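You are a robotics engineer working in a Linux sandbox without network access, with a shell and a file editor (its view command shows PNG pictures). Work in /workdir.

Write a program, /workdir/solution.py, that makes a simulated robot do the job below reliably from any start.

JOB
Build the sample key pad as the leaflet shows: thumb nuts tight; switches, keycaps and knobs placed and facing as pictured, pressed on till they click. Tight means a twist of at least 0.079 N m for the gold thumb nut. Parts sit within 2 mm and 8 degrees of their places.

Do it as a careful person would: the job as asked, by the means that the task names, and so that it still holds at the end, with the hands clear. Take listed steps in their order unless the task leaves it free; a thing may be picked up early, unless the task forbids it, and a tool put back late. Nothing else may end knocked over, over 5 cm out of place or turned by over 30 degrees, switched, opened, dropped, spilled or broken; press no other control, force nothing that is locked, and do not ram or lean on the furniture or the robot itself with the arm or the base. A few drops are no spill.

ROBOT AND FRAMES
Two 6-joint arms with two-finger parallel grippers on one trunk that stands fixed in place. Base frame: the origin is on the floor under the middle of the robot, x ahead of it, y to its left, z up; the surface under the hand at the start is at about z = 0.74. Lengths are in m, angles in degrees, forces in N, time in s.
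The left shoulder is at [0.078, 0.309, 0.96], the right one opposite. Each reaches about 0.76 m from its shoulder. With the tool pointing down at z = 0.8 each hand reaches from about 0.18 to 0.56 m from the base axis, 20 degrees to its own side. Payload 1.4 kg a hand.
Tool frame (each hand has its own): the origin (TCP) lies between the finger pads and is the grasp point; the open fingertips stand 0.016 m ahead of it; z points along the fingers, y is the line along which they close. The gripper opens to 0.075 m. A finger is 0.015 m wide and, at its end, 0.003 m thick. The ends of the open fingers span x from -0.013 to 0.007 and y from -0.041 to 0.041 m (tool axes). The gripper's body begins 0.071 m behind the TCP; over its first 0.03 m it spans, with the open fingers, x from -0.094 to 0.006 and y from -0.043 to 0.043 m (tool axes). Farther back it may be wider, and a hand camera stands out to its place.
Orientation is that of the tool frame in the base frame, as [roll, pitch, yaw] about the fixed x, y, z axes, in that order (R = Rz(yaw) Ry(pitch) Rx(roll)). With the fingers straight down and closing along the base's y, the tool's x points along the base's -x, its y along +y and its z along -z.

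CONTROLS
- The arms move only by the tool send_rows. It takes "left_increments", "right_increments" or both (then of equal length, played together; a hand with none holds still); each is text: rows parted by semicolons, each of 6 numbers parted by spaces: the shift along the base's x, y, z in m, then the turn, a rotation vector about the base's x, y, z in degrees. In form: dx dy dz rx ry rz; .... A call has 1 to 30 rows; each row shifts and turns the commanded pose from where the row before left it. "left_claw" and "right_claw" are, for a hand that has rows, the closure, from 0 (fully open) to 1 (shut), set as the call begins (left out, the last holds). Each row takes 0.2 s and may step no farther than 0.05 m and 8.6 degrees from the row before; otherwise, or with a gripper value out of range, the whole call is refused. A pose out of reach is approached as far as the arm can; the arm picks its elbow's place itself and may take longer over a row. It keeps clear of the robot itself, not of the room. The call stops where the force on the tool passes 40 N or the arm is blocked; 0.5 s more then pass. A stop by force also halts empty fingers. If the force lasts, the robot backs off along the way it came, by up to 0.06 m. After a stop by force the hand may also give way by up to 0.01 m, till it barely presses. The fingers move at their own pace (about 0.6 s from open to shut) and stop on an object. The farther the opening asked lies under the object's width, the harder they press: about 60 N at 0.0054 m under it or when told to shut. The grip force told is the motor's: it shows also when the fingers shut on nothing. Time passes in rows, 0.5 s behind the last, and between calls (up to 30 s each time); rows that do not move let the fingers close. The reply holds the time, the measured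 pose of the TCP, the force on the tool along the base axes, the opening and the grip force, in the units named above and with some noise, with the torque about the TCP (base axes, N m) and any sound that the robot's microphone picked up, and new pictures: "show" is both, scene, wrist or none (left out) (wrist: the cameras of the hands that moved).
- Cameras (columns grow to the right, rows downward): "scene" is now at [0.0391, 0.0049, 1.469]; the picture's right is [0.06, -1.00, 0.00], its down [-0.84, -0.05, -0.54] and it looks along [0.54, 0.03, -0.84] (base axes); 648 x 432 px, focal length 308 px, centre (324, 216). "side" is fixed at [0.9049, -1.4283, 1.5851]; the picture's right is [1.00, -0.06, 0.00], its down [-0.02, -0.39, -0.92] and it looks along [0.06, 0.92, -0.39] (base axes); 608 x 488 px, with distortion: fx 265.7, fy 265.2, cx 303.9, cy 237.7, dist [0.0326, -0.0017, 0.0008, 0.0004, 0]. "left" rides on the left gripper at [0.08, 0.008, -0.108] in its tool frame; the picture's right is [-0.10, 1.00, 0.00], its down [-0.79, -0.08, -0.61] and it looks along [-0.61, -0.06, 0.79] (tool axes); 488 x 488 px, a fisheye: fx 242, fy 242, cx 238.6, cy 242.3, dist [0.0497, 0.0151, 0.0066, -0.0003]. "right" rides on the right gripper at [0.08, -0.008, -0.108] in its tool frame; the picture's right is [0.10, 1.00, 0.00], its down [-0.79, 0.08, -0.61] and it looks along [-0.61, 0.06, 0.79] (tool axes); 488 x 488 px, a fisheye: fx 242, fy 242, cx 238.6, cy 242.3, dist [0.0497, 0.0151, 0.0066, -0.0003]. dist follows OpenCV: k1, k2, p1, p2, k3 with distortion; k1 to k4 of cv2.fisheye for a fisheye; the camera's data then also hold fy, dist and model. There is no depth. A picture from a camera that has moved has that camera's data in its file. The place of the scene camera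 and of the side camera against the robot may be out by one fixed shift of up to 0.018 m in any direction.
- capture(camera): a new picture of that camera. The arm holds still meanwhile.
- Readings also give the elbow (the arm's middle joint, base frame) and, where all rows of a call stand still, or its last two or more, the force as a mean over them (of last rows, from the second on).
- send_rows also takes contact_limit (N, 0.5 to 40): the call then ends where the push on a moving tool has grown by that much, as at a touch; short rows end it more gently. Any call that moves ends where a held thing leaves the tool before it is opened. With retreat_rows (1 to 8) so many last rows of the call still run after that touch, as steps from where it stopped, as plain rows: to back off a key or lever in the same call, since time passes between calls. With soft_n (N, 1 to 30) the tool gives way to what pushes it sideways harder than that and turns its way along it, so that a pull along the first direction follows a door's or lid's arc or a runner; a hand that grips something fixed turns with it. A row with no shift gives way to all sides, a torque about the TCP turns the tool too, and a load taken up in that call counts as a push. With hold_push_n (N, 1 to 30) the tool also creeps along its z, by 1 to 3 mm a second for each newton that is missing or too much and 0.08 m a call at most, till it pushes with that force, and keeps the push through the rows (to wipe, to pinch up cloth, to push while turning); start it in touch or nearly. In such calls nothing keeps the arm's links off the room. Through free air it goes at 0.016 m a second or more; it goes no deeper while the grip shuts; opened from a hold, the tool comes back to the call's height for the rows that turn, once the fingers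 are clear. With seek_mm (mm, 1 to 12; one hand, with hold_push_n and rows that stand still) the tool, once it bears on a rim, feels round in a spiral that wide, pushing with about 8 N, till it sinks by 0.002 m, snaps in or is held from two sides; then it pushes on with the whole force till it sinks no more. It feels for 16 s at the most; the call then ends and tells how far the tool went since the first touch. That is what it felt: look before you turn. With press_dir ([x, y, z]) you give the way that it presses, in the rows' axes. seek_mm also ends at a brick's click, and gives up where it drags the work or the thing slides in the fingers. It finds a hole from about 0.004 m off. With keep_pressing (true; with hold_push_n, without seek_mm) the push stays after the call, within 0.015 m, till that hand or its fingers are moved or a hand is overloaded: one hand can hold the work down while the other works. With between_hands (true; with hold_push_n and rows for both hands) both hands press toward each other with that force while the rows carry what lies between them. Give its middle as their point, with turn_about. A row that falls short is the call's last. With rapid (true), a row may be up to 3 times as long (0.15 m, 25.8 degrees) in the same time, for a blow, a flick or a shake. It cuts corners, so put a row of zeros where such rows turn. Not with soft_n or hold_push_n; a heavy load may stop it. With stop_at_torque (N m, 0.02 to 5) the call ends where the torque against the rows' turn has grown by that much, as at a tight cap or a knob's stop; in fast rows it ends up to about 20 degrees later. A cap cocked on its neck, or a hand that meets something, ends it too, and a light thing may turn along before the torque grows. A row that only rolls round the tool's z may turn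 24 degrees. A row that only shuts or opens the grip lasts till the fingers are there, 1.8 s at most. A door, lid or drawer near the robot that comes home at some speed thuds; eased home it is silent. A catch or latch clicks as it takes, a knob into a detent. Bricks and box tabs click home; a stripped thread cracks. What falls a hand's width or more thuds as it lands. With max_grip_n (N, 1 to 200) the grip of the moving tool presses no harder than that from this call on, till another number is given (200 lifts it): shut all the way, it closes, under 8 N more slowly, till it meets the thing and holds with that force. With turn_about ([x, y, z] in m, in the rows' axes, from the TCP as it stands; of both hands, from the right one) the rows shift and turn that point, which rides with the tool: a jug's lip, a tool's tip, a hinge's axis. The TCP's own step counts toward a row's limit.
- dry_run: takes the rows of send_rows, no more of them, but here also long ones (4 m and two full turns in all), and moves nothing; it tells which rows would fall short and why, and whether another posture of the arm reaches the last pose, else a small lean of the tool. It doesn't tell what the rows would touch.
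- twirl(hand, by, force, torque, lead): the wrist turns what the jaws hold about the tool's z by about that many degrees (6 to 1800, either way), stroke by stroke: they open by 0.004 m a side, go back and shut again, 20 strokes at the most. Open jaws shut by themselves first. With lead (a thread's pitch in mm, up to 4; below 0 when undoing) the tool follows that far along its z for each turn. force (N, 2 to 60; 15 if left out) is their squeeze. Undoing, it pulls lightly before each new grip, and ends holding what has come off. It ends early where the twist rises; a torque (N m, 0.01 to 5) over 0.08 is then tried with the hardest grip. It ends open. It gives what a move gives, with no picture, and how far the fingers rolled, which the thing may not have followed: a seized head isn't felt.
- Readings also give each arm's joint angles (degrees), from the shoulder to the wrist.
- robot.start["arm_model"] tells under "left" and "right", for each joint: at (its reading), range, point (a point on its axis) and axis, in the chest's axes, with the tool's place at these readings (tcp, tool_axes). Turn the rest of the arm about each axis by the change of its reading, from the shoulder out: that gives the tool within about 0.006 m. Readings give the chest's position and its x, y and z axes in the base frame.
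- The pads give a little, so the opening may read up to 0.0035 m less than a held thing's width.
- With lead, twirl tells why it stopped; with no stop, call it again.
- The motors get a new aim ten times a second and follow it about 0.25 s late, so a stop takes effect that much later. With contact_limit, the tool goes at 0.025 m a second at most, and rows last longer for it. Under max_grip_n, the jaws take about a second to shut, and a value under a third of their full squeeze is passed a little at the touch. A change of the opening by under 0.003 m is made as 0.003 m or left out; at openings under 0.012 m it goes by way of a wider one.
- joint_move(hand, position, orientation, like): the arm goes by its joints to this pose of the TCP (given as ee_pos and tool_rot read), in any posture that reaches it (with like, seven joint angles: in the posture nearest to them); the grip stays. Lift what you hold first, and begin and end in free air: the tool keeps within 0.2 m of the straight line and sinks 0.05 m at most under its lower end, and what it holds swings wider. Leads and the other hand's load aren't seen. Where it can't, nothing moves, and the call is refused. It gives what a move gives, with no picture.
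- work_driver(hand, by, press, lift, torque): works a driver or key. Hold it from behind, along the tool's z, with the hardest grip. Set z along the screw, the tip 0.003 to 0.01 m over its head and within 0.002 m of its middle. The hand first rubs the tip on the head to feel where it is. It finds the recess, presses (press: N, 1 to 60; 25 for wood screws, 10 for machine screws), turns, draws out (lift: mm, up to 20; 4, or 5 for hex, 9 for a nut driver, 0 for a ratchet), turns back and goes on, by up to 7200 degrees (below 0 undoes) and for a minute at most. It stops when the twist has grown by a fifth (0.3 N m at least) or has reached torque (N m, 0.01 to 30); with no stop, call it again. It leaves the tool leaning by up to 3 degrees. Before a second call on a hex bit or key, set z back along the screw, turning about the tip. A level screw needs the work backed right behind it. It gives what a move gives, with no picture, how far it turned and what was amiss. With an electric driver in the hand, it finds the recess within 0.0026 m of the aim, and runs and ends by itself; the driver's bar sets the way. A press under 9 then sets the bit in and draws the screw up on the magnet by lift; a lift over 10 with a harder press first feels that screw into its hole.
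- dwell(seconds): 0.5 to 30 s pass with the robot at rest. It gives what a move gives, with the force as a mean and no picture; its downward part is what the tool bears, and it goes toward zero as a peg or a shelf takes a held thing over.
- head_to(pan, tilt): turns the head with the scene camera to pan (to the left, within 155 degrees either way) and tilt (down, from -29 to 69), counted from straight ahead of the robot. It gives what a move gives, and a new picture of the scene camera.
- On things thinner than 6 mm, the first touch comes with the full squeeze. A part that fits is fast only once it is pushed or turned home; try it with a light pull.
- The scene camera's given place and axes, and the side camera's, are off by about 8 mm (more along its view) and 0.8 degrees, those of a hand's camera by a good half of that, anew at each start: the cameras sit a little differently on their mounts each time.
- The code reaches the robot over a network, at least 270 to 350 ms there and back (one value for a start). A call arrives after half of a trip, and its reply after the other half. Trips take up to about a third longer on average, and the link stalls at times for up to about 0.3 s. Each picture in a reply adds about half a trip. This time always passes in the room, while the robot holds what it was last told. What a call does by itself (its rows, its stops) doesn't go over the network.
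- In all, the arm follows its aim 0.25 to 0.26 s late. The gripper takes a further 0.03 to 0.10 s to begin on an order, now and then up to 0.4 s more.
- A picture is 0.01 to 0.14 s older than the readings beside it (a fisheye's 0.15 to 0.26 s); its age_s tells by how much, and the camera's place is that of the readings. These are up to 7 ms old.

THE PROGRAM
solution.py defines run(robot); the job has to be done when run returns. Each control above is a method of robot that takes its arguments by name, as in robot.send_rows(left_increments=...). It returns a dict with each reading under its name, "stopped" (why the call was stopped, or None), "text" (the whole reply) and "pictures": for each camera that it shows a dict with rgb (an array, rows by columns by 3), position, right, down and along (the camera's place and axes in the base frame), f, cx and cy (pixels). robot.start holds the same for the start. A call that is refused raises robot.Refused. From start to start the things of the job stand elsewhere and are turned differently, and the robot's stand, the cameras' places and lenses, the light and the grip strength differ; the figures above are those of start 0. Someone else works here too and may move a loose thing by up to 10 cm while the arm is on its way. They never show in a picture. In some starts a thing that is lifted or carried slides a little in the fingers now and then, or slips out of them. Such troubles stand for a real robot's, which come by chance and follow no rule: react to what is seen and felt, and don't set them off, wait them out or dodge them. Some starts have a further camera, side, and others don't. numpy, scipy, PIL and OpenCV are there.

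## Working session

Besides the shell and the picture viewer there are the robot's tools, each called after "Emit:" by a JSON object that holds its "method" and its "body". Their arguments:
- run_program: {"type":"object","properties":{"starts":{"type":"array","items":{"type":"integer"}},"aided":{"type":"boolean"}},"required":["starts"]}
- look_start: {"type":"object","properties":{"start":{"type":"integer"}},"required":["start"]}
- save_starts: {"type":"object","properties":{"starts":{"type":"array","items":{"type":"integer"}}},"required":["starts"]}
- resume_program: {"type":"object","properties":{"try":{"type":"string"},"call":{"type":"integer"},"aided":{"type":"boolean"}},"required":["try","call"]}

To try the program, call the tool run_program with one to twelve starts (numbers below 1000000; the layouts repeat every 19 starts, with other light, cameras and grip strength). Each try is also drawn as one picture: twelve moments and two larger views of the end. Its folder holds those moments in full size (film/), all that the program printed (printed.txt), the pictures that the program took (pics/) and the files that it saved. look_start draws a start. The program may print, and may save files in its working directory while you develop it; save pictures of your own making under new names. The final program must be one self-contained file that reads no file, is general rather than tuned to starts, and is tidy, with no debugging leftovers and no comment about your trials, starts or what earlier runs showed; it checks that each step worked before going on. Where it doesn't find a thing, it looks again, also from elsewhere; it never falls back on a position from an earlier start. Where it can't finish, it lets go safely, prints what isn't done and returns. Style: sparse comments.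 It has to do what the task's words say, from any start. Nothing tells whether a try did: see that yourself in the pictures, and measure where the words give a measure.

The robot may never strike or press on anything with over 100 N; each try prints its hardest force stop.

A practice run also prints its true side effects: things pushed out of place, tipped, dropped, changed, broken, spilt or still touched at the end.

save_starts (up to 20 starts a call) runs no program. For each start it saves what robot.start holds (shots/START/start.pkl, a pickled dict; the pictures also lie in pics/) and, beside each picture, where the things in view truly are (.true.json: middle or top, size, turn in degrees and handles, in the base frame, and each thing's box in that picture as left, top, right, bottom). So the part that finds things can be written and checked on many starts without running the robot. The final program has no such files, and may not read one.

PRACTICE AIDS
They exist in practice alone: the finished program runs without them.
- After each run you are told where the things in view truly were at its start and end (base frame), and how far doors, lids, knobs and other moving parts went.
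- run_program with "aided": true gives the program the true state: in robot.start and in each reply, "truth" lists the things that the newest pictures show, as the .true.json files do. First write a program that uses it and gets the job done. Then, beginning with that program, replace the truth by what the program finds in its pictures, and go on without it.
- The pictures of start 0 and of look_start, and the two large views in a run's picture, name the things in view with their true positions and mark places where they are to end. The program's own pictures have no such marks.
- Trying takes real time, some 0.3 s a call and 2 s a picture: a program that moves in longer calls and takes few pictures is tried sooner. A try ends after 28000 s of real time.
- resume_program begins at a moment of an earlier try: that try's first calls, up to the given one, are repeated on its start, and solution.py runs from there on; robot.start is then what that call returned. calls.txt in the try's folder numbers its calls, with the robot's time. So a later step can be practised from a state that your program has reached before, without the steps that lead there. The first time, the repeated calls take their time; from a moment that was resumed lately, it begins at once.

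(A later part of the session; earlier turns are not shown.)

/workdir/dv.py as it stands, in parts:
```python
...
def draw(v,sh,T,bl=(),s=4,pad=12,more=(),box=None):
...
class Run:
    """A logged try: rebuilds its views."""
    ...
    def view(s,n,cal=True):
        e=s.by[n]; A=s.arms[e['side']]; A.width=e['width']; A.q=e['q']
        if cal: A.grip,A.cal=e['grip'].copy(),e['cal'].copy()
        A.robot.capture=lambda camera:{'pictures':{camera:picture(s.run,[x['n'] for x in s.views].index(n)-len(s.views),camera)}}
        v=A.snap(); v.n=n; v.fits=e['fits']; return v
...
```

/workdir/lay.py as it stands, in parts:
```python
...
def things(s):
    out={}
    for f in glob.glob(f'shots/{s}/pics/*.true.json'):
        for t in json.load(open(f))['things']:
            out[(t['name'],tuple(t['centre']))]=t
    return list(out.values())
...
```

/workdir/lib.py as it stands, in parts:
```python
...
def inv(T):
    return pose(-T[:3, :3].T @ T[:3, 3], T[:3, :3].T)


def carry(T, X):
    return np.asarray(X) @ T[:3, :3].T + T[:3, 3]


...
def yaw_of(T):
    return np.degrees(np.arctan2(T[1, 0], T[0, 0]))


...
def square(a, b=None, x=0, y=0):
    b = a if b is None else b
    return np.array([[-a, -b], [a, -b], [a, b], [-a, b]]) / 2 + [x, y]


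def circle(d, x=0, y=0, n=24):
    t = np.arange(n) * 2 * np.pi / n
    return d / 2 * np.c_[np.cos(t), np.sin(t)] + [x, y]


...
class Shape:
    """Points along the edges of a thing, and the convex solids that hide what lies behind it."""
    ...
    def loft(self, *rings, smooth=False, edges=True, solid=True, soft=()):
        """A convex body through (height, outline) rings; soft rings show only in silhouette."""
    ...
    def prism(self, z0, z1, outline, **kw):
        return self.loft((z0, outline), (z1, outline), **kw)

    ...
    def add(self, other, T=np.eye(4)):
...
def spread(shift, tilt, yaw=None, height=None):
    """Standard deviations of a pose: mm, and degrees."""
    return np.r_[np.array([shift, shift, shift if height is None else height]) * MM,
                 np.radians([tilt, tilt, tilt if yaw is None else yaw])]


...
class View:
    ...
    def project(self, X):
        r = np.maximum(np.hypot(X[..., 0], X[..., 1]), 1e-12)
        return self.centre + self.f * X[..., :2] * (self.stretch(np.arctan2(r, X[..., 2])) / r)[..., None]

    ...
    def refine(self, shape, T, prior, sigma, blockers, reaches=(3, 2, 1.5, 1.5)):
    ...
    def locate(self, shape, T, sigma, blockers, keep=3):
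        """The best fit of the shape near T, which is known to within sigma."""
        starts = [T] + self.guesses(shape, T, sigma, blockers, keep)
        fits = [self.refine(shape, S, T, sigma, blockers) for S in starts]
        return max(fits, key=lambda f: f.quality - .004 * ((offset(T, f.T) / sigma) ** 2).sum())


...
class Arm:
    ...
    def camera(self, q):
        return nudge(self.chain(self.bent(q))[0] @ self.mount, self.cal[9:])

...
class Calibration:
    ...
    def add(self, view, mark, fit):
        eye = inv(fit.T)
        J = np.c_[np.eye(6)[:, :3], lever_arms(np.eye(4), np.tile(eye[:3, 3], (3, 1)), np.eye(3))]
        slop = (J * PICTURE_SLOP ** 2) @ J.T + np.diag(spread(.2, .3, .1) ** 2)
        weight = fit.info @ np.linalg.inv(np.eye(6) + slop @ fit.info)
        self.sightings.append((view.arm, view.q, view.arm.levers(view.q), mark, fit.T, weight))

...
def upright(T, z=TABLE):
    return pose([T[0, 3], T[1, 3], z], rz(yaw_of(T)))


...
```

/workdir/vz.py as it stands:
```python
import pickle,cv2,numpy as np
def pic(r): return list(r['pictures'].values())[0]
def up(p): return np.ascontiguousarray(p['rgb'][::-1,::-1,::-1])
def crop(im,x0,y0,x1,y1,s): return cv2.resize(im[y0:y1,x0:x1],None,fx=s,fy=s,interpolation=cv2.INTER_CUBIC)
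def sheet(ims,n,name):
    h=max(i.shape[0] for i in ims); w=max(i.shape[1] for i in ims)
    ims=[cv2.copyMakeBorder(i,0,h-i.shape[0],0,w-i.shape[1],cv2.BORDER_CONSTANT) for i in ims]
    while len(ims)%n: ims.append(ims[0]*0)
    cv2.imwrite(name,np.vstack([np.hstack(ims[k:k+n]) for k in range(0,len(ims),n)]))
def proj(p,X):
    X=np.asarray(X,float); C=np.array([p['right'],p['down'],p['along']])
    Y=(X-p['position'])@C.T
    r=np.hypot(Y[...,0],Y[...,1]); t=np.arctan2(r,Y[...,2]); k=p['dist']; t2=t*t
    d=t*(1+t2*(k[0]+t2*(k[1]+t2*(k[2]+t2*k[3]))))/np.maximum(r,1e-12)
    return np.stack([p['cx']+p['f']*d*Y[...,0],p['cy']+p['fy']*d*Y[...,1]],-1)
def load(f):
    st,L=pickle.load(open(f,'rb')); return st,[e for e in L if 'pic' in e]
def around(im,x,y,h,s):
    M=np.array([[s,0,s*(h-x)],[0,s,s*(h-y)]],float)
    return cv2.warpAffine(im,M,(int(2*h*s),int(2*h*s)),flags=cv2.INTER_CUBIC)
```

View /workdir/v/a.png

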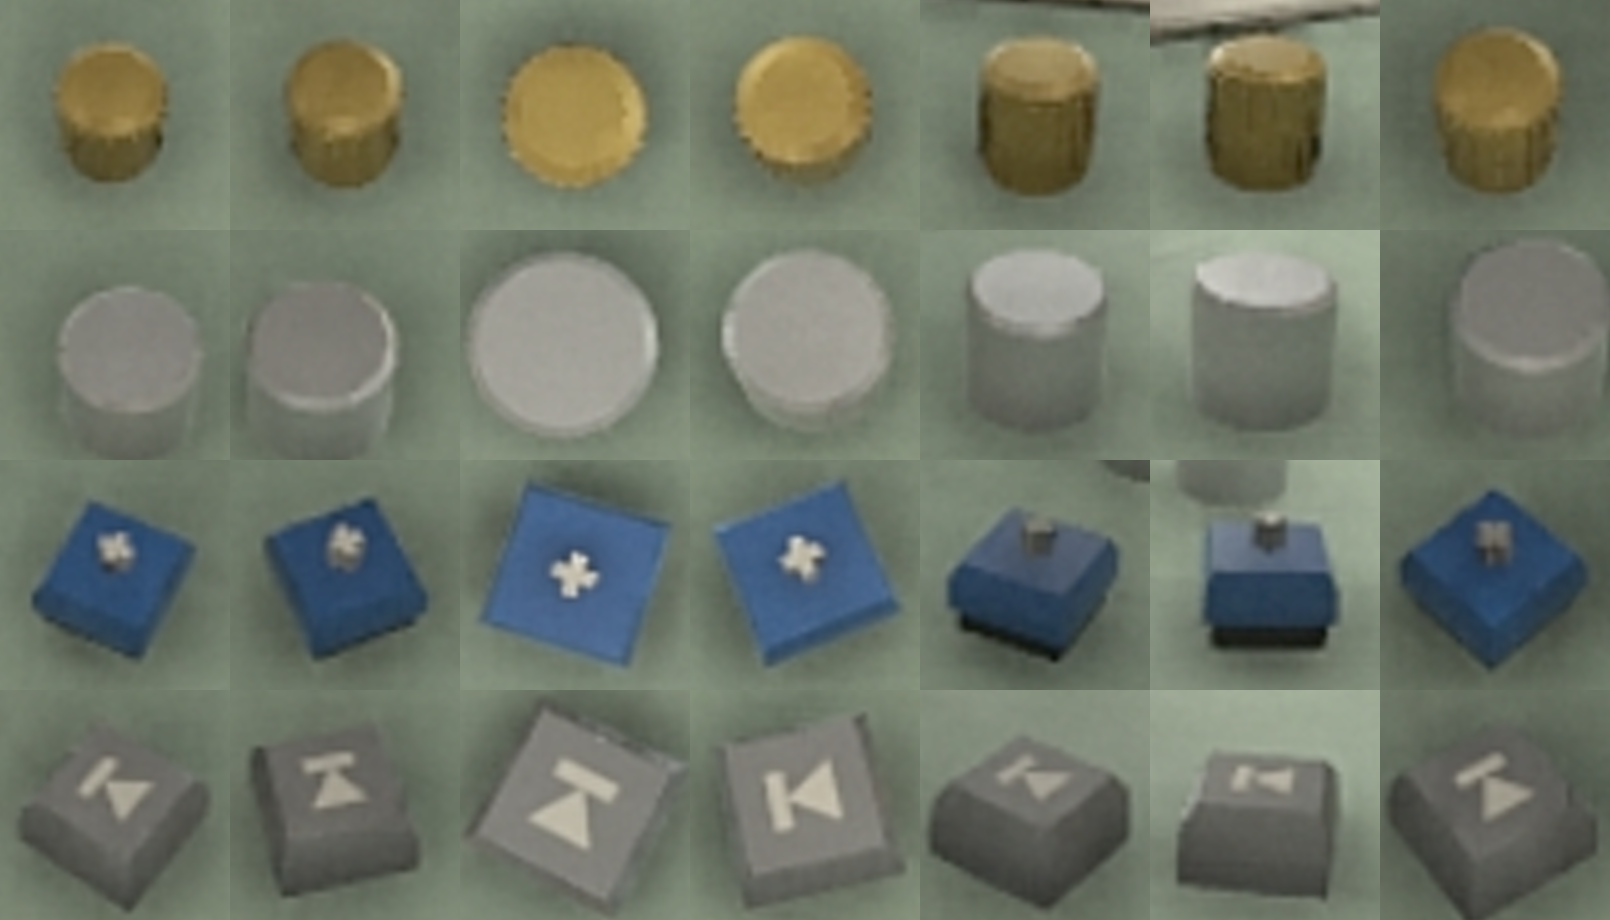

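```bash
cd /workdir && cat src/e_world.py src/f_plan.py src/g_bench.py
```

```text
# ---------------------------------------------------------------- calibration

FLAT = spread(1000, .1, 1000, height=.1)
LOOSE = spread(1000, 1000)
PICTURE_SLOP = spread(.5, .1)


class Landmark:
    """A thing at rest: its pose, and what is known of that without looking."""

    def __init__(self, T, sigma):
        self.T, self.prior, self.sigma = T, T.copy(), sigma


def lever_arms(T, pivots, axes):
    """How a thing at T seems to move, in its own axes, when the camera turns about each axis."""
    return -np.vstack([(np.cross(axes, T[:3, 3] - pivots) @ T[:3, :3]).T, (axes @ T[:3, :3]).T])


class Calibration:
    """Fits both arms' joint errors and camera mounts, and the landmarks, to all sightings."""

    def __init__(self, arms):
        self.arms, self.sightings = arms, []

    def add(self, view, mark, fit):
        eye = inv(fit.T)
        J = np.c_[np.eye(6)[:, :3], lever_arms(np.eye(4), np.tile(eye[:3, 3], (3, 1)), np.eye(3))]
        slop = (J * PICTURE_SLOP ** 2) @ J.T + np.diag(spread(.2, .3, .1) ** 2)
        weight = fit.info @ np.linalg.inv(np.eye(6) + slop @ fit.info)
        self.sightings.append((view.arm, view.q, view.arm.levers(view.q), mark, fit.T, weight))

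    def solve(self, rounds=2, scale=12):
        marks = list({id(s[3]): s[3] for s in self.sightings}.values())
        slot = {id(m): 30 + 6 * k + np.arange(6) for k, m in enumerate(marks)}
        slot.update({id(a): 15 * k + np.arange(15) for k, a in enumerate(self.arms)})
        for _ in range(rounds):
            sigma = np.concatenate([CAL_SIGMA] * 2 + [m.sigma for m in marks])
            H = np.diag(1 / sigma ** 2)
            g = -np.concatenate([a.cal for a in self.arms] + [offset(m.prior, m.T) for m in marks]) / sigma ** 2
            self.misfit = []
            for arm, q, levers, mark, seen, weight in self.sightings:
                flange, pivots, axes = arm.chain(arm.bent(q, levers))
                eye = nudge(flange @ arm.mount, arm.cal[9:])
                by_joint = lever_arms(mark.T, pivots, axes)
                J = np.c_[by_joint, by_joint[:, 1:4] * levers,
                          np.vstack([-mark.T[:3, :3].T @ eye[:3, :3], np.zeros((3, 3))]),
                          lever_arms(mark.T, np.tile(eye[:3, 3], (3, 1)), eye[:3, :3].T), np.eye(6)]
                error = offset(mark.T, eye @ seen)
                self.misfit.append(error @ weight @ error)
                W = weight / (1 + self.misfit[-1] / scale)
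                i = np.r_[slot[id(arm)], slot[id(mark)]]
                H[np.ix_(i, i)] += J.T @ W @ J
                g[i] += J.T @ W @ error
            step = np.linalg.solve(H, g)
            for arm in self.arms:
                arm.cal += step[slot[id(arm)]]
            for mark in marks:
                mark.T = nudge(mark.T, step[slot[id(mark)]])


# ---------------------------------------------------------------- the bench from above

CELL = 2 * MM
BENCH = np.array([[.18, -.44], [.76, .58]])
GRID = np.stack(np.meshgrid(*(np.arange(a, b, CELL) for a, b in BENCH.T), indexing='ij'), -1)
LENGTHS = dict(base=(190, 50, 9), board=(186, 44, 2), plate=(188, 46, 4))


def disc(radius):
    n = 2 * int(round(radius / CELL)) + 1
    return cv2.getStructuringElement(cv2.MORPH_ELLIPSE, (n, n))


def hand_mask(view):
    """The pixels that the hand itself covers."""
    mask = np.zeros(view.rgb.shape[:2], np.uint8)
    for _, _, V in view.hand:
        a, b = np.triu_indices(len(V), 1)
        P = (V[a] + np.linspace(0, 1, 9)[:, None, None] * (V[b] - V[a])).reshape(-1, 3)
        P = P[unit(P)[:, 2] > .3]
        cv2.fillConvexPoly(mask, cv2.convexHull(view.project(P).round().astype(np.int32)), 1)
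    return cv2.dilate(mask, np.ones((9, 9), np.uint8))


class Plan:
    """A picture laid flat on the bench, its colours counted in units of the bench's own."""

    def __init__(self, view, height=5 * MM):
        self.view, self.eye, self.level = view, view.arm.camera(view.q), TABLE + height
        X = carry(inv(self.eye), np.dstack([GRID, np.full(GRID.shape[:2], self.level)]))
        uv = view.project(X)
        self.range = np.linalg.norm(X, axis=2)
        self.slant = self.range / (self.eye[2, 3] - self.level)
        self.seen = view.inside(uv) & (view.sample(hand_mask(view), uv, cv2.INTER_NEAREST) == 0) & (self.slant < 1.9)
        rgb = view.sample(view.rgb, uv) + 4
        self.bench = np.median(rgb[self.seen], 0)
        self.colour = rgb / self.bench

    def patches(self, kind):
        """The cells of each patch that has the colour of this long part."""
        r, g, b = self.colour.transpose(2, 0, 1)
        mask = dict(base=(r > 1.6 * g) & (r > 2.2 * b) & (r > .6), board=(b > 1.2 * g) & (b > 1.22 * r),
                    plate=(g < .62) & (r < 1.5 * b) & (b < 1.5 * r) & (b > .9 * g))[kind]
        mask = cv2.morphologyEx((mask & self.seen).astype(np.uint8), cv2.MORPH_CLOSE, disc(8 * MM))
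        mask = cv2.morphologyEx(mask, cv2.MORPH_OPEN, disc(12 * MM))
        count, labels = cv2.connectedComponents(mask | cv2.dilate(mask, disc(16 * MM)) & ~self.seen)
        return [GRID[(labels == k) & (mask > 0)].astype(np.float32) for k in range(1, count)]

    def long_parts(self, kind):
        """Rough poses in the camera's frame of the patches that also have its size."""
        length, width, top = np.array(LENGTHS[kind]) * MM
        for cells in self.patches(kind):
            centre, size, angle = cv2.minAreaRect(cells)
            scale = length / (max(size) + CELL)
            if .8 < scale < 1.2 and .7 < min(size) * scale / width < 1.4:
                middle = self.eye[:3, 3] + scale * (np.r_[centre, self.level] - self.eye[:3, 3])
                for half in (0, 180):
                    yield inv(self.eye) @ pose(middle - top * UP, rz(angle + half + 90 * (size[1] > size[0])))


# ---------------------------------------------------------------- finding things

SURVEY = [(.40, .32, .91, 0, 0, 0), (.52, .38, .91, 0, 15, 0), (.56, .22, .91, -10, 25, 0),
          (.50, .04, .90, -80, 0, 20), (.36, -.02, .89, -80, 0, 0), (.38, .12, .89, -10, 0, -10)]
GOOD = .62


def upright(T, z=TABLE):
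    return pose([T[0, 3], T[1, 3], z], rz(yaw_of(T)))


def colours(view, T, points):
    """The picture's colours at points of a thing (mm), where the hand does not hide them."""
    X = carry(T, np.asarray(points, float) * MM)
    uv = view.project(X)
    shown = view.inside(uv) & ~hidden(view.hand, X, MM)
    return view.sample(view.rgb, uv[:, None])[:, 0], shown


def label_side(view, T):
    """Above zero if the base's white label shows where this pose has it, below if it shows opposite."""
    spots = np.array([[x, -22, DECK] for x in range(-72, -25, 4)])
    (a, seen_a), (b, seen_b) = (colours(view, T, spots * [s, s, 1]) for s in (1, -1))
    white = [np.median(c[s, 2] / (c[s, 0] + 1)) > .6 if s.sum() > 2 else None for c, s in ((a, seen_a), (b, seen_b))]
    return sum(sign * (2 * w - 1) for sign, w in zip((1, -1), white) if w is not None)


class Thing:
    def __init__(self, name, kind):
        self.name, self.kind, self.shape, self.mark = name, kind, SHAPES[kind], None

    @property
    def T(self):
        return self.mark.T

    def rests(self, T, sigma=LOOSE):
        self.mark = Landmark(T, sigma)


class Bench:
    """What is known of the bench, and the looking that tells it."""

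    def __init__(self, robot):
        self.robot, self.arms = robot, [Arm(robot, 'left'), Arm(robot, 'right')]
        self.calibration = Calibration(self.arms)
        self.base, self.board, self.plate = self.long = [Thing(k, k) for k in ('base', 'board', 'plate')]

    def use(self, arm):
        self.arms[arm is self.arms[0]].park()
        return arm

    def tour(self, arm):
        views = []
        for x, y, z, heading, pitch, roll in SURVEY:
            T = pose([x, y * arm.sign, z], facing(heading * arm.sign, pitch, roll * arm.sign))
            if arm.reaches(T) is not None:
                self.use(arm).travel(T, step=.045)
                views.append(arm.snap())
        return views

    def spot_long(self, view, thing):
        """The best fit of a long part anywhere in the picture, or None."""
        poses = [T for T in Plan(view).long_parts(thing.kind) if thing is not self.base or label_side(view, T) >= 0]
        fits = [view.locate(thing.shape, T, spread(4, 5, 3), view.hand) for T in poses]
        fits = [f for f in fits if f.quality > GOOD and (thing is not self.base or label_side(view, f.T) > 0)]
        return max(fits, key=lambda f: f.quality, default=None)

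    def look(self, arm, point, swing=0, lean=0, height=.23):
        """A picture of the point, or None if the arm has no such view of it."""
        T = arm.viewpoint(point, swing, lean, height)
        if T is not None:
            self.use(arm).travel(T, step=.045)
            return arm.snap()
        return None

    def hunt(self, thing, views):
        """Look more closely at the patches of a long part's colour till it is found. Returns the new pictures."""
        arm, extra, tried = views[0].arm, [], []
        patches = [c for v in views for c in Plan(v).patches(thing.kind) if 250 < len(c) < 3500]
        for cells in sorted(patches, key=lambda c: abs(len(c) - 2100)):
            point = np.r_[cells.mean(0), TABLE]
            if sum(np.linalg.norm(point - p) < .06 for p in tried) < 2 and len(tried) < 8:
                tried.append(point)
                view = self.look(arm, point, (0, -60)[len(tried) % 2], height=.26)
                extra += [view] if view else []
                if view and self.spot_long(view, thing):
                    break
        return extra

    def calibrate(self, views, things):
        """Find the long parts in the pictures and fit the arms' errors to them."""
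        seen = set()
        for thing in things:
            fits = [(v, self.spot_long(v, thing)) for v in views]
            for view, fit in sorted((p for p in fits if p[1]), key=lambda p: -p[1].quality):
                T = view.arm.camera(view.q) @ fit.T
                if thing.mark is None:
                    thing.rests(*((upright(T), FLAT) if thing is self.base else (T, LOOSE)))
                d = offset(thing.T, T)
                if np.linalg.norm(d[:3]) < .08 and np.linalg.norm(d[3:]) < .4:
                    self.calibration.add(view, thing.mark, fit)
                    seen.add((view, thing))
        self.calibration.solve(3, 1e4)
        for sigma in (spread(4, 1.5), spread(2, .7)):
            for view in views:
                for thing in things:
                    if thing.mark and (view, thing) not in seen:
                        fit = view.locate(thing.shape, inv(view.arm.camera(view.q)) @ thing.T, sigma, view.hand)
                        if fit.quality > GOOD and fit.count > 100:
                            self.calibration.add(view, thing.mark, fit)
                            seen.add((view, thing))
            self.calibration.solve(3)

    def get_bearings(self):
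        """Find the three long parts, and calibrate the left arm on them."""
        arm = self.arms[0]
        views = self.tour(arm)
        arm.find_fingers(views)
        for thing in self.long:
            if not any(self.spot_long(v, thing) for v in views):
                views += self.hunt(thing, views)
        self.calibrate(views, self.long)
        missing = [t.name for t in self.long if t.mark is None]
        if missing:
            raise Stuck('cannot find the ' + ' or the '.join(missing))
        close = [self.look(arm, thing.T[:3, 3], swing, lean, .19) for thing, swing, lean in (
            (self.plate, -80, 0), (self.plate, 30, 25), (self.board, 60, 0), (self.board, -50, 20),
            (self.base, 70, 15), (self.base, 0, -10), (self.base, -70, 0))]
        close = [v for v in close if v]
        self.calibrate(close, self.long)
        arm.find_fingers(views + close)
        return views + close
```

```bash
cd /workdir && cat dev.py dv.py exp/h1.py exp/e1.py exp/e2.py build.sh lib.sh lay.py; ls runs
```

```text
# ================================================================ DEV ONLY
import pickle, os, time, traceback
np.set_printoptions(precision=2, suppress=True, linewidth=170)


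class Rec:
    def __init__(self, robot):
        self.robot, self.start, self.Refused, self.n, self.log, self.truth = robot, robot.start, robot.Refused, 0, [], robot.start.get('truth')
        self.t = 0

    def __getattr__(self, name):
        if name.startswith('__'):

        def call(**kw):
            self.n += 1
            r = getattr(self.robot, name)(**kw)
            self.t = r.get('time_s', self.t)
            if r.get('truth'):
                self.truth = r['truth']
            self.log.append((self.n, name, kw, {k: v for k, v in r.items() if k != 'pictures'}))
            extra = [l for l in r.get('text', '').split('\n') if l and not l.startswith(('left_', 'right_', 'time_s', 'chest', 'head pan', 'left joints', 'right joints'))]
            if extra and name != 'capture':
                say('   >>', name, ' | '.join(extra)[:300])
            return r
        return call


REC = None
VIEWS = []


def say(*a):
    with open('dev.txt', 'a') as f:
        print('[%d %.0fs]' % (REC.n, REC.t), *a, file=f)


_snap = Arm.snap


def snap(self):
    v = _snap(self)
    v.n, v.fits = REC.n, []
    VIEWS.append(dict(n=REC.n, side=self.side, q=v.q, width=self.width, grip=self.grip.copy(), cal=self.cal.copy(), fits=v.fits))
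    return v


Arm.snap = snap
_locate = View.locate


def locate(self, shape, T, sigma, blockers, *a, **k):
    f = _locate(self, shape, T, sigma, blockers, *a, **k)
    name = next((n for n, s in SHAPES.items() if s is shape), None)
    if name and hasattr(self, 'fits'):
        self.fits.append((name, T, f.T, f.quality, f.count))
    return f


View.locate = locate


class Pk(pickle.Pickler):
    def persistent_id(self, o):
        if o is REC:
            return 'robot'
        for n, s in SHAPES.items():
            if o is s:
                return 'shape:' + n
        if isinstance(o, type) and globals().get(o.__name__) is o:
            return 'class:' + o.__name__


class Un(pickle.Unpickler):
    def persistent_load(self, k):
        return REC if k == 'robot' else SHAPES[k[6:]] if k.startswith('shape:') else globals()[k[6:]]


def checkpoint(job, name):
    with open('ck_%s.pkl' % name, 'wb') as f:
        Pk(f).dump((REC.n, job))
    say('checkpoint', name)


def restore(path):
    REC.n, job = Un(open(path, 'rb')).load()
    return job


def dev_run(robot, main):
    global REC
    REC = Rec(robot)
    t0 = time.time()
    try:
        main(REC)
    except BaseException:
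        say(traceback.format_exc())
        print(traceback.format_exc()[-600:])
    finally:
        print('calls', REC.n, 'pictures', len(VIEWS), 'sim', REC.t, 'real', round(time.time() - t0))
        start = {k: v for k, v in robot.start.items()}
        pickle.dump((start, REC.log, VIEWS), open('log.pkl', 'wb'))
from lib import *
from vz import sheet,load,pickle,around,up
np.set_printoptions(precision=2,suppress=True,linewidth=170)
def draw(v,sh,T,bl=(),s=4,pad=12,more=(),box=None):
    i=v.visible(sh,T,list(bl)); uv=v.project(carry(T,sh.points[i]))
    if not len(uv): uv=v.project(carry(T,sh.points))
    lo=np.floor(uv.min(0)-pad); hi=uv.max(0)+pad
    if box is not None: lo,hi=np.array(box[:2],float),np.array(box[2:],float)
    M=np.array([[s,0,-s*lo[0]],[0,s,-s*lo[1]]],float)
    im=cv2.warpAffine((255*(v.rgb[:,:,::-1]*v.gain/255).clip(0,1)**.8).astype(np.uint8),M,tuple(((hi-lo)*s).astype(int)),flags=cv2.INTER_CUBIC)
    for pts,col in [(uv,(0,255,255))]+[(v.project(carry(T2,s2.points[v.visible(s2,T2,list(b2))])),(255,0,255)) for s2,T2,b2 in more]:
        for u in ((pts-lo)*s).round().astype(int): cv2.rectangle(im,tuple(u),tuple(u+(s>3)),col,-1)
    return np.ascontiguousarray(im[::-1,::-1])
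class Fake:
    def __init__(s,st): s.start=st
def mkview(arm,e):
    arm.read(e['r']); arm.robot.capture=lambda camera:{'pictures':{camera:e['pic']}}
    return arm.snap()
import json,os
def picture(run,k,side):
    fs=sorted({int(f.split('_')[0]) for f in os.listdir(f'runs/{run}/pics')}); fs=[f for f in fs if f>0]; n=fs[k]
    p=json.load(open(f'runs/{run}/pics/{n:03d}_{side}.json')); p['rgb']=cv2.imread(f'runs/{run}/pics/{n:03d}_{side}.png')[:,:,::-1].copy(); return p
class Run:
    """A logged try: rebuilds its views."""
    def __init__(s,run):
        s.run=run; s.start,s.log,s.views=pickle.load(open(f'runs/{run}/log.pkl','rb'))
        if 'arm_model' not in s.start or len(s.start['pictures'])<3:
            import glob
            for f in sorted(glob.glob('runs/*_'+run.split('_')[1]+'/log.pkl'))[::-1]:
                st=pickle.load(open(f,'rb'))[0]
                if 'arm_model' in st and len(st['pictures'])>=3: s.start=st; break
        s.arms={k:Arm(Fake(s.start),k) for k in ('left','right')}; s.by={e['n']:e for e in s.views}
    def view(s,n,cal=True):
        e=s.by[n]; A=s.arms[e['side']]; A.width=e['width']; A.q=e['q']
        if cal: A.grip,A.cal=e['grip'].copy(),e['cal'].copy()
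        A.robot.capture=lambda camera:{'pictures':{camera:picture(s.run,[x['n'] for x in s.views].index(n)-len(s.views),camera)}}
        v=A.snap(); v.n=n; v.fits=e['fits']; return v
    def show(s,n,scale=3,box=None,names=None,pad=25):
        v=s.view(n); F=[f for f in v.fits if names is None or f[0] in names]
        if not F: return draw(v,SHAPES['nut'],pose([0,0,9]),s=scale if box else 1,box=box or (0,0,488,400))
        if box is None:
            uv=np.vstack([v.project(carry(f[2],SHAPES[f[0]].points)) for f in F]); box=np.r_[uv.min(0)-pad,uv.max(0)+pad].clip(0,488)
        im=draw(v,SHAPES[F[0][0]],F[0][2],v.hand,s=scale,box=box,more=[(SHAPES[f[0]],f[2],v.hand) for f in F[1:]])
        cv2.putText(im,f"{n} "+' '.join('%s %.2f'%(f[0],f[3]) for f in F),(3,14),0,.45,(255,255,255),1); return im


def grasp(tip, heading, pitch=0, roll=0):
    R = facing(heading, pitch, roll)
    return pose(np.array(tip) * MM - R @ TIP, R)


def see(view, thing, sigma=spread(2, 1), more=()):
    eye = view.arm.camera(view.q)
    fit = view.locate(thing.shape, inv(eye) @ thing.T, sigma, view.hand + list(more))
    say('see', thing.name, 'q %.2f n %d' % (fit.quality, fit.count), 'moved', mmdeg(offset(thing.T, eye @ fit.T)))
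    if fit.quality > .55:
        thing.rests(eye @ fit.T)
    return fit


def mmdeg(d):
    return np.r_[d[:3] / MM, np.degrees(d[3:])]


def see_held(view, sigma=spread(1.5, 2)):
    arm = view.arm
    fit = view.locate(arm.held.shape, arm.grip @ arm.hold, sigma, view.hand)
    new = inv(arm.grip) @ fit.T
    say('held', arm.held.name, 'q %.2f n %d' % (fit.quality, fit.count), 'moved', mmdeg(offset(arm.hold, new)))
    if fit.quality > .5:
        arm.hold = new
    return moved(arm.held.shape.solids, arm.grip @ arm.hold)


def choose(arm, thing, Gs, goal):
    best = []
    for cost, G in Gs:
        qs = [arm.reaches(S) for T in (thing.T, goal) for S in (T @ G, lifted(T @ G, .03))]
        if all(q is not None for q in qs):
            best.append((cost - .2 * min(15, min(arm.slack(q) for q in qs)), G))
    say('grasps', len(best))
    return min(best, key=lambda b: b[0])[1]


def pick(arm, thing, G, opening, force=200):
    arm.travel(lifted(thing.T @ G, .03), claw=opening)
    see(arm.snap(), thing, spread(3, 1.5))
    T = thing.T @ G
    arm.go(lifted(T, .012))
    arm.settle(lifted(T, .012), 1.5, 3)
    arm.go(T, step=.004)
    if abs(arm.miss(T, [TIP])[0, 2]) > MM:
        arm.go(lifted(T, .005), lifted(T, arm.miss(T, [TIP])[0, 2] / 2), step=.004)
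    say('at grasp', arm.miss(T, [TIP]) / MM, arm.force)
    arm.held, arm.hold = thing, inv(arm.tool()) @ thing.T
    arm.jaws(0, force)
    say('gripped', arm.width, arm.reply[arm.side + '_grip_force'], arm.miss(T, [TIP]) / MM, arm.force)
    arm.go(lifted(T, .03), step=.01)
    see_held(arm.snap(), spread(2, 3))



def run(robot):
    dev_run(robot, main)


def small(B, name, kind, near=None):
    import json, glob
    things = [t for f in glob.glob('/workdir/shots/0/pics/*.true.json') for t in json.load(open(f))['things'] if t['name'] == name]
    t = min(things, key=lambda t: 0 if near is None else np.linalg.norm(np.array(t['centre'][:2]) - near))
    thing = Thing(name, kind)
    thing.rests(pose([t['centre'][0] + .014, t['centre'][1] + .003, TABLE], rz(t['yaw'])))
    return thing


def pick_small(arm, thing, G, opening):
    arm.travel(lifted(thing.T @ G, .025), claw=opening)
    see(arm.snap(), thing, spread(6, .3, 5, 1))
    T = thing.T @ G
    arm.go(lifted(T, .012))
    see(arm.snap(), thing, spread(1.5, .3, 3, .7))
    T = thing.T @ G
    arm.go(T, step=.004)
    say('at grasp', arm.miss(T, [TIP]) / MM, arm.force)
    arm.snap()
    arm.jaws(0)
    say('gripped', arm.width, arm.reply[arm.side + '_grip_force'], arm.miss(T, [TIP]) / MM, arm.force)
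    arm.held, arm.hold = thing, inv(arm.tool()) @ thing.T
    arm.hold[1, 3] = 0
    say('hold', mmdeg(offset(inv(G), arm.hold)))
    see_held(arm.snap(), spread(1.5, 1, 3, .5))
    arm.go(lifted(T, .03), step=.01)
    see_held(arm.snap(), spread(1, 1, 2, .5))
    say('hold', mmdeg(offset(inv(G), arm.hold)))



def main(robot):
    B = restore('/workdir/runs/015_start0/ck_right.pkl')
    arm = B.arms[1]
    data = []
    for name, kind, near in (('gold thumb nut', 'nut', [.418, -.159]), ('plain silver knob', 'knob', [.396, -.222]), ('blue key switch', 'switch', None), ('grey skip keycap', 'cap', None)):
        t = small(B, name, kind, near)
        for k, (h, p, dx, dz) in enumerate(((0, 0, 0, 25), (40, 0, 0, 18), (80, 0, 75, 22), (-50, 0, 50, 22), (0, 25, 0, 20), (-30, 35, 0, 20), (20, 0, 0, 4))):
            T = pose(t.T[:3, 3]) @ pose(R=rz(h)) @ grasp([dx, 0, dz], 0, p)
            if arm.reaches(T) is None:
                continue
            arm.travel(T, height=.79, claw=.05)
            v = arm.snap()
            see(v, t, spread(6 if k == 0 else 2, .3, 3, 1))
            data.append((kind, v.n, inv(arm.camera(v.q)) @ t.T))
    arm.travel(B.plate.T @ grasp([0, 0, 40], 180))
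    for x, h, z, p in ((0, 180, 25, 0), (-85, 180, 20, 0), (85, 120, 20, 0), (28, 90, 25, 0), (-40, 90, 25, 20), (56, 180, 20, 0)):
        T = B.plate.T @ grasp([x, 0, z], h, p)
        if arm.reaches(T) is not None:
            arm.travel(T, height=.8, claw=.05)
            v = arm.snap()
            see(v, B.plate)
            data.append(('stack', v.n, inv(arm.camera(v.q)) @ B.plate.T))
    pickle.dump(data, open('data.pkl', 'wb'))


def main(robot):
    B = Bench(robot)
    rng = np.random.default_rng(0)
    for arm in B.arms:
        B.use(arm)
        arm.travel(pose([.32, .05 * arm.sign, .85], facing(-90 * arm.sign)))
        for rep in range(6):
            T = pose([.32, (.05 - .02 * rep) * arm.sign, .84], facing(-90 * arm.sign))
            arm.go(lifted(T, .03), T, step=.01)
            m0 = arm.miss(T, [TIP]) / MM
            n = REC.n
            ok = arm.settle(T, .3, .7, 1, tries=12)
            say(m0, ok, REC.n - n, arm.miss(T, [TIP]) / MM, ''.join(''.join('123456'[j] if abs(d) > .3 else '' for j, d in enumerate(m)) + ' ' for m in MOV))
            MOV.clear()
            q = arm.q.copy()
            arm.send([q + np.radians([0, x, 0, 0, 0, 0]) for x in (.4, .6, .8, 1, 1.2, 1.2)])
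            say('    J2 only', np.degrees(arm.q - q))
            MOV.clear()


MOV = []
_send = Arm.send


def send(self, commands, *a, **k):
    if len(commands) == 7:
        MOV.append(np.degrees(commands[-1] - commands[0]))
    return _send(self, commands, *a, **k)


Arm.send = send


def run(robot):
    dev_run(robot, main)
#!/bin/sh
# build.sh [experiment.py]: with an experiment -> dev build, without -> the final file
sh lib.sh
if [ -n "$1" ]; then cat lib.py dev.py "$1" > solution.py; else cat lib.py src/z_run.py > solution.py; fi
python3 -m py_compile solution.py
cat src/[a-y]_*.py > lib.py
import json,glob,numpy as np
def things(s):
    out={}
    for f in glob.glob(f'shots/{s}/pics/*.true.json'):
        for t in json.load(open(f))['things']:
            out[(t['name'],tuple(t['centre']))]=t
    return list(out.values())
if __name__=='__main__':
  ab={'key pad base':'BA','key pad board':'BO','switch plate':'PL','gold thumb nut':'n','plain silver knob':'k'}
  for s in range(19):
    T=things(s); o=[]
    for t in T:
        n=t['name']
        if 'battery' in n: continue
        a=ab.get(n) or (('s' if 'switch' in n else 'c')+n[:2] if 'key' in n else n)
        c=t['centre']
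        o.append(f"{a}({c[0]*100:.0f},{c[1]*100:.0f}"+(f",{t['yaw']:.0f}°" if a.isupper() else '')+(f",t{t['tilt']}" if t['tilt']>3 else '')+')')
    print(s,len(o),' '.join(sorted(o)))
002_start0
003_start0
003_start7
004_start18
004_start9
005_start3
006_start3
007_start18
008_start0
008_start15
008_start2
008_start8
009_start0
010_start0
011_start0
012_start0
013_start0
014_start0
015_start0
016_start0
017_start0
```

```bash
cd /workdir && export OMP_NUM_THREADS=1 OPENBLAS_NUM_THREADS=1 && python3 -c "
import lay
seen=set()
for t in lay.things(0):
    if t['name'] not in seen: print(t); seen.add(t['name'])
" | cut -c1-260
cat > fitdims.py <<'E'
from dv import *
from scipy.optimize import minimize
import sys
R=Run('017_start0'); data=pickle.load(open('runs/017_start0/data.pkl','rb'))
def nut(p): return Shape(1).loft((0,circle(p[0],n=32)),(p[1]-p[2],circle(p[0],n=32)),(p[1],circle(p[3],n=32)),smooth=True,soft=(1,))
def knob(p): return Shape(1).loft((0,circle(p[0],n=40)),(p[1]-p[2],circle(p[4],n=40)),(p[1],circle(p[3],n=40)),smooth=True,soft=(1,))
def cap(p): return Shape(1).loft((0,square(p[0])),(p[1],square(p[0])),(p[2],square(p[3])),soft=(1,))
def switch(p):
    s = Shape(1).prism(0, p[1], square(p[0]))
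    s.loft((p[1], square(p[2])), (p[3], square(p[2])), (p[4], square(p[5])), soft=(1,))
    return s.prism(p[4], p[6], square(4, 1.3)).prism(p[4], p[6], square(1.3, 4))
M=dict(nut=(nut,[14,14.6,1.2,12]),knob=(knob,[18,16,.8,16.5,18]),cap=(cap,[18,6.5,10.4,14.6]),switch=(switch,[14,5,15.6,8.4,11,13.4,15]))
kind=sys.argv[1]; make,p=M[kind]; p=np.array(p,float)
V=[]
for k,n,T in data:
    if k==kind:
        v=R.view(n); eye=v.arm.camera(v.q); V.append([v,inv(eye)@upright(eye@T),None])
sig=spread(3,.3,3,.7)
for it in range(3):
    sh=make(p)
    for e in V:
        f=e[0].locate(sh,e[1],sig,e[0].hand,6); e[2]=f.T
    def cost(p):
        sh=make(p); return -np.mean([v.refine(sh,T,P,sig,v.hand,(1.5,1.5,1.5)).quality for v,P,T in V])
    c=cost(p)
    for step in (.4,.2):
        for j in range(len(p)):
            for s in (1,-1):
                while True:
                    q=p.copy(); q[j]+=s*step; d=cost(q)
                    if d<c-1e-4: p,c=q,d
                    else: break
    print(kind,p,c)
sh=make(p); ims=[]
for v,P,T in V:
    f=v.locate(sh,P,sig,v.hand,6); W=v.arm.camera(v.q)@f.T; print(round(f.quality,2),W[:3,3]*1e3,round(yaw_of(W),1))
    c=v.project(carry(f.T,[0,0,.007])); ims.append(draw(v,sh,f.T,v.hand,s=5,box=np.r_[c-23,c+23].round()))
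cv2.imwrite(f'v/fit_{kind}.png',np.hstack(ims))
E
(python3 fitdims.py nut; python3 fitdims.py cap) > o1.txt & (python3 fitdims.py knob; python3 fitdims.py switch) > o2.txt; wait; cat o1.txt o2.txt; python3 -c "
import cv2,numpy as np
cv2.imwrite('v/a.png',np.vstack([cv2.imread(f'v/fit_{k}.png') for k in ('nut','knob','switch','cap')]))"
```

```text
{'name': 'key pad base', 'centre': [0.454, 0.014, 0.755], 'size': [0.189, 0.049, 0.03], 'yaw': -9.0, 'tilt': 0, 'foot_top_z': [0.74, 0.77], 'box': [17, 227, 73, 300]}
{'name': 'key pad board', 'centre': [0.417, 0.297, 0.752], 'size': [0.186, 0.044, 0.02], 'yaw': -115.0, 'tilt': 2, 'foot_top_z': [0.74, 0.765], 'box': [105, 205, 213, 252]}
{'name': 'switch plate', 'centre': [0.582, 0.289, 0.758], 'size': [0.188, 0.046, 0.005], 'yaw': -89.0, 'tilt': 0, 'foot_top_z': [0.756, 0.761], 'box': [178, 283, 225, 306]}
{'name': 'gold thumb nut', 'centre': [0.418, -0.159, 0.747], 'size': [0.014, 0.014, 0.015], 'yaw': 106.0, 'tilt': 0, 'foot_top_z': [0.74, 0.755], 'box': [-13, 257, -4, 265]}
{'name': 'plain silver knob', 'centre': [0.54, -0.168, 0.748], 'size': [0.018, 0.018, 0.016], 'yaw': -33.0, 'tilt': 0, 'foot_top_z': [0.74, 0.756], 'box': [14, 289, 24, 300]}
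{'name': 'red key switch', 'centre': [0.69, -0.264, 0.748], 'size': [0.016, 0.016, 0.015], 'yaw': -80.0, 'tilt': 0, 'foot_top_z': [0.74, 0.755], 'box': [28, 322, 35, 329]}
{'name': 'brown key switch', 'centre': [0.584, -0.06, 0.748], 'size': [0.016, 0.016, 0.015], 'yaw': 172.0, 'tilt': 0, 'foot_top_z': [0.74, 0.755], 'box': [52, 299, 61, 307]}
{'name': 'blue key switch', 'centre': [0.351, -0.207, 0.748], 'size': [0.016, 0.016, 0.015], 'yaw': 69.0, 'tilt': 0, 'foot_top_z': [0.74, 0.755], 'box': [-40, 238, -31, 246]}
{'name': 'yellow key switch', 'centre': [0.682, -0.153, 0.748], 'size': [0.016, 0.016, 0.015], 'yaw': 113.0, 'tilt': 0, 'foot_top_z': [0.74, 0.755], 'box': [50, 321, 58, 328]}
{'name': 'white back keycap', 'centre': [0.667, 0.056, 0.745], 'size': [0.018, 0.018, 0.01], 'yaw': 68.0, 'tilt': 0, 'foot_top_z': [0.74, 0.75]}
{'name': 'green play keycap', 'centre': [0.518, 0.192, 0.745], 'size': [0.018, 0.018, 0.01], 'yaw': -55.0, 'tilt': 0, 'foot_top_z': [0.74, 0.75]}
{'name': 'orange pause keycap', 'centre': [0.607, 0.101, 0.745], 'size': [0.018, 0.018, 0.01], 'yaw': -157.0, 'tilt': 0, 'foot_top_z': [0.74, 0.75]}
{'name': 'grey skip keycap', 'centre': [0.485, -0.274, 0.745], 'size': [0.018, 0.018, 0.01], 'yaw': 59.0, 'tilt': 0, 'foot_top_z': [0.74, 0.75], 'box': [-19, 278, -10, 287]}
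{'name': 'corroded grey battery', 'centre': [0.61, -0.46, 0.766], 'size': [0.097, 0.043, 0.052], 'yaw': -90.0, 'tilt': 0, 'foot_top_z': [0.74, 0.792], 'box': [-39, 301, -4, 333]}
nut [13.4 13.6  1.2 13.2] -0.79509968412688
nut [13.4 13.4  1.2 13.2] -0.7954661932400777
nut [13.4 13.4  1.2 13.2] -0.7947248112696512
0.78 [ 427.56 -158.06  740.62] 106.5
0.76 [ 426.91 -157.35  740.58] 106.3
0.91 [ 427.51 -156.71  740.54] 105.8
0.8 [ 428.83 -157.37  739.91] 104.9
0.78 [ 424.12 -156.48  740.49] 107.3
0.86 [ 423.81 -153.75  740.36] 107.0
0.67 [ 427.46 -158.37  740.01] 106.2
cap [18.   5.7 10.4 14.4] -0.6719908845156952
cap [18.   4.9 10.4 14.4] -0.6745407144518111
cap [17.8  4.9 10.4 14.4] -0.6789052754574599
0.68 [ 493.09 -274.41  740.3 ] 59.0
0.58 [ 493.12 -273.54  740.17] 58.9
0.6 [ 494.38 -272.92  739.52] 58.9
0.67 [ 494.84 -274.04  739.55] 59.3
0.82 [ 491.77 -272.53  738.93] 59.0
0.81 [ 491.83 -270.88  738.71] 59.8
0.59 [ 492.61 -275.    740.34] 58.7
knob [18.2 16.2  1.8 16.1 17.6] -0.6502276072152251
knob [18.2 16.2  1.6 16.1 17.6] -0.6598986345111003
knob [18.2 16.2  0.8 16.1 17.6] -0.655614666935363
0.53 [ 404.94 -221.12  740.1 ] -44.9
0.6 [ 404.47 -220.19  740.15] -45.2
0.73 [ 405.76 -220.1   740.57] -44.9
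0.67 [ 406.21 -220.7   739.48] -45.9
0.71 [ 405.   -219.72  737.99] -44.9
0.75 [ 405.38 -218.26  737.77] -46.2
0.61 [ 405.12 -221.42  739.49] -44.8
switch [13.2  4.2 15.2  8.8 11.  13.6 14.6] -0.6899592750763416
switch [13.6  4.2 15.2  8.8 10.8 13.6 14.6] -0.695844143456526
switch [13.6  3.8 15.2  8.6 10.6 13.6 14.6] -0.6999826767392363
0.69 [ 360.1  -205.18  740.16] 69.5
0.69 [ 359.82 -205.32  740.15] 69.2
0.69 [ 360.34 -205.39  740.08] 69.0
0.72 [ 361.11 -206.22  739.59] 69.1
0.68 [ 359.81 -205.12  739.61] 67.8
0.81 [ 359.25 -203.83  739.62] 69.0
0.64 [ 359.79 -206.83  740.72] 68.4
```

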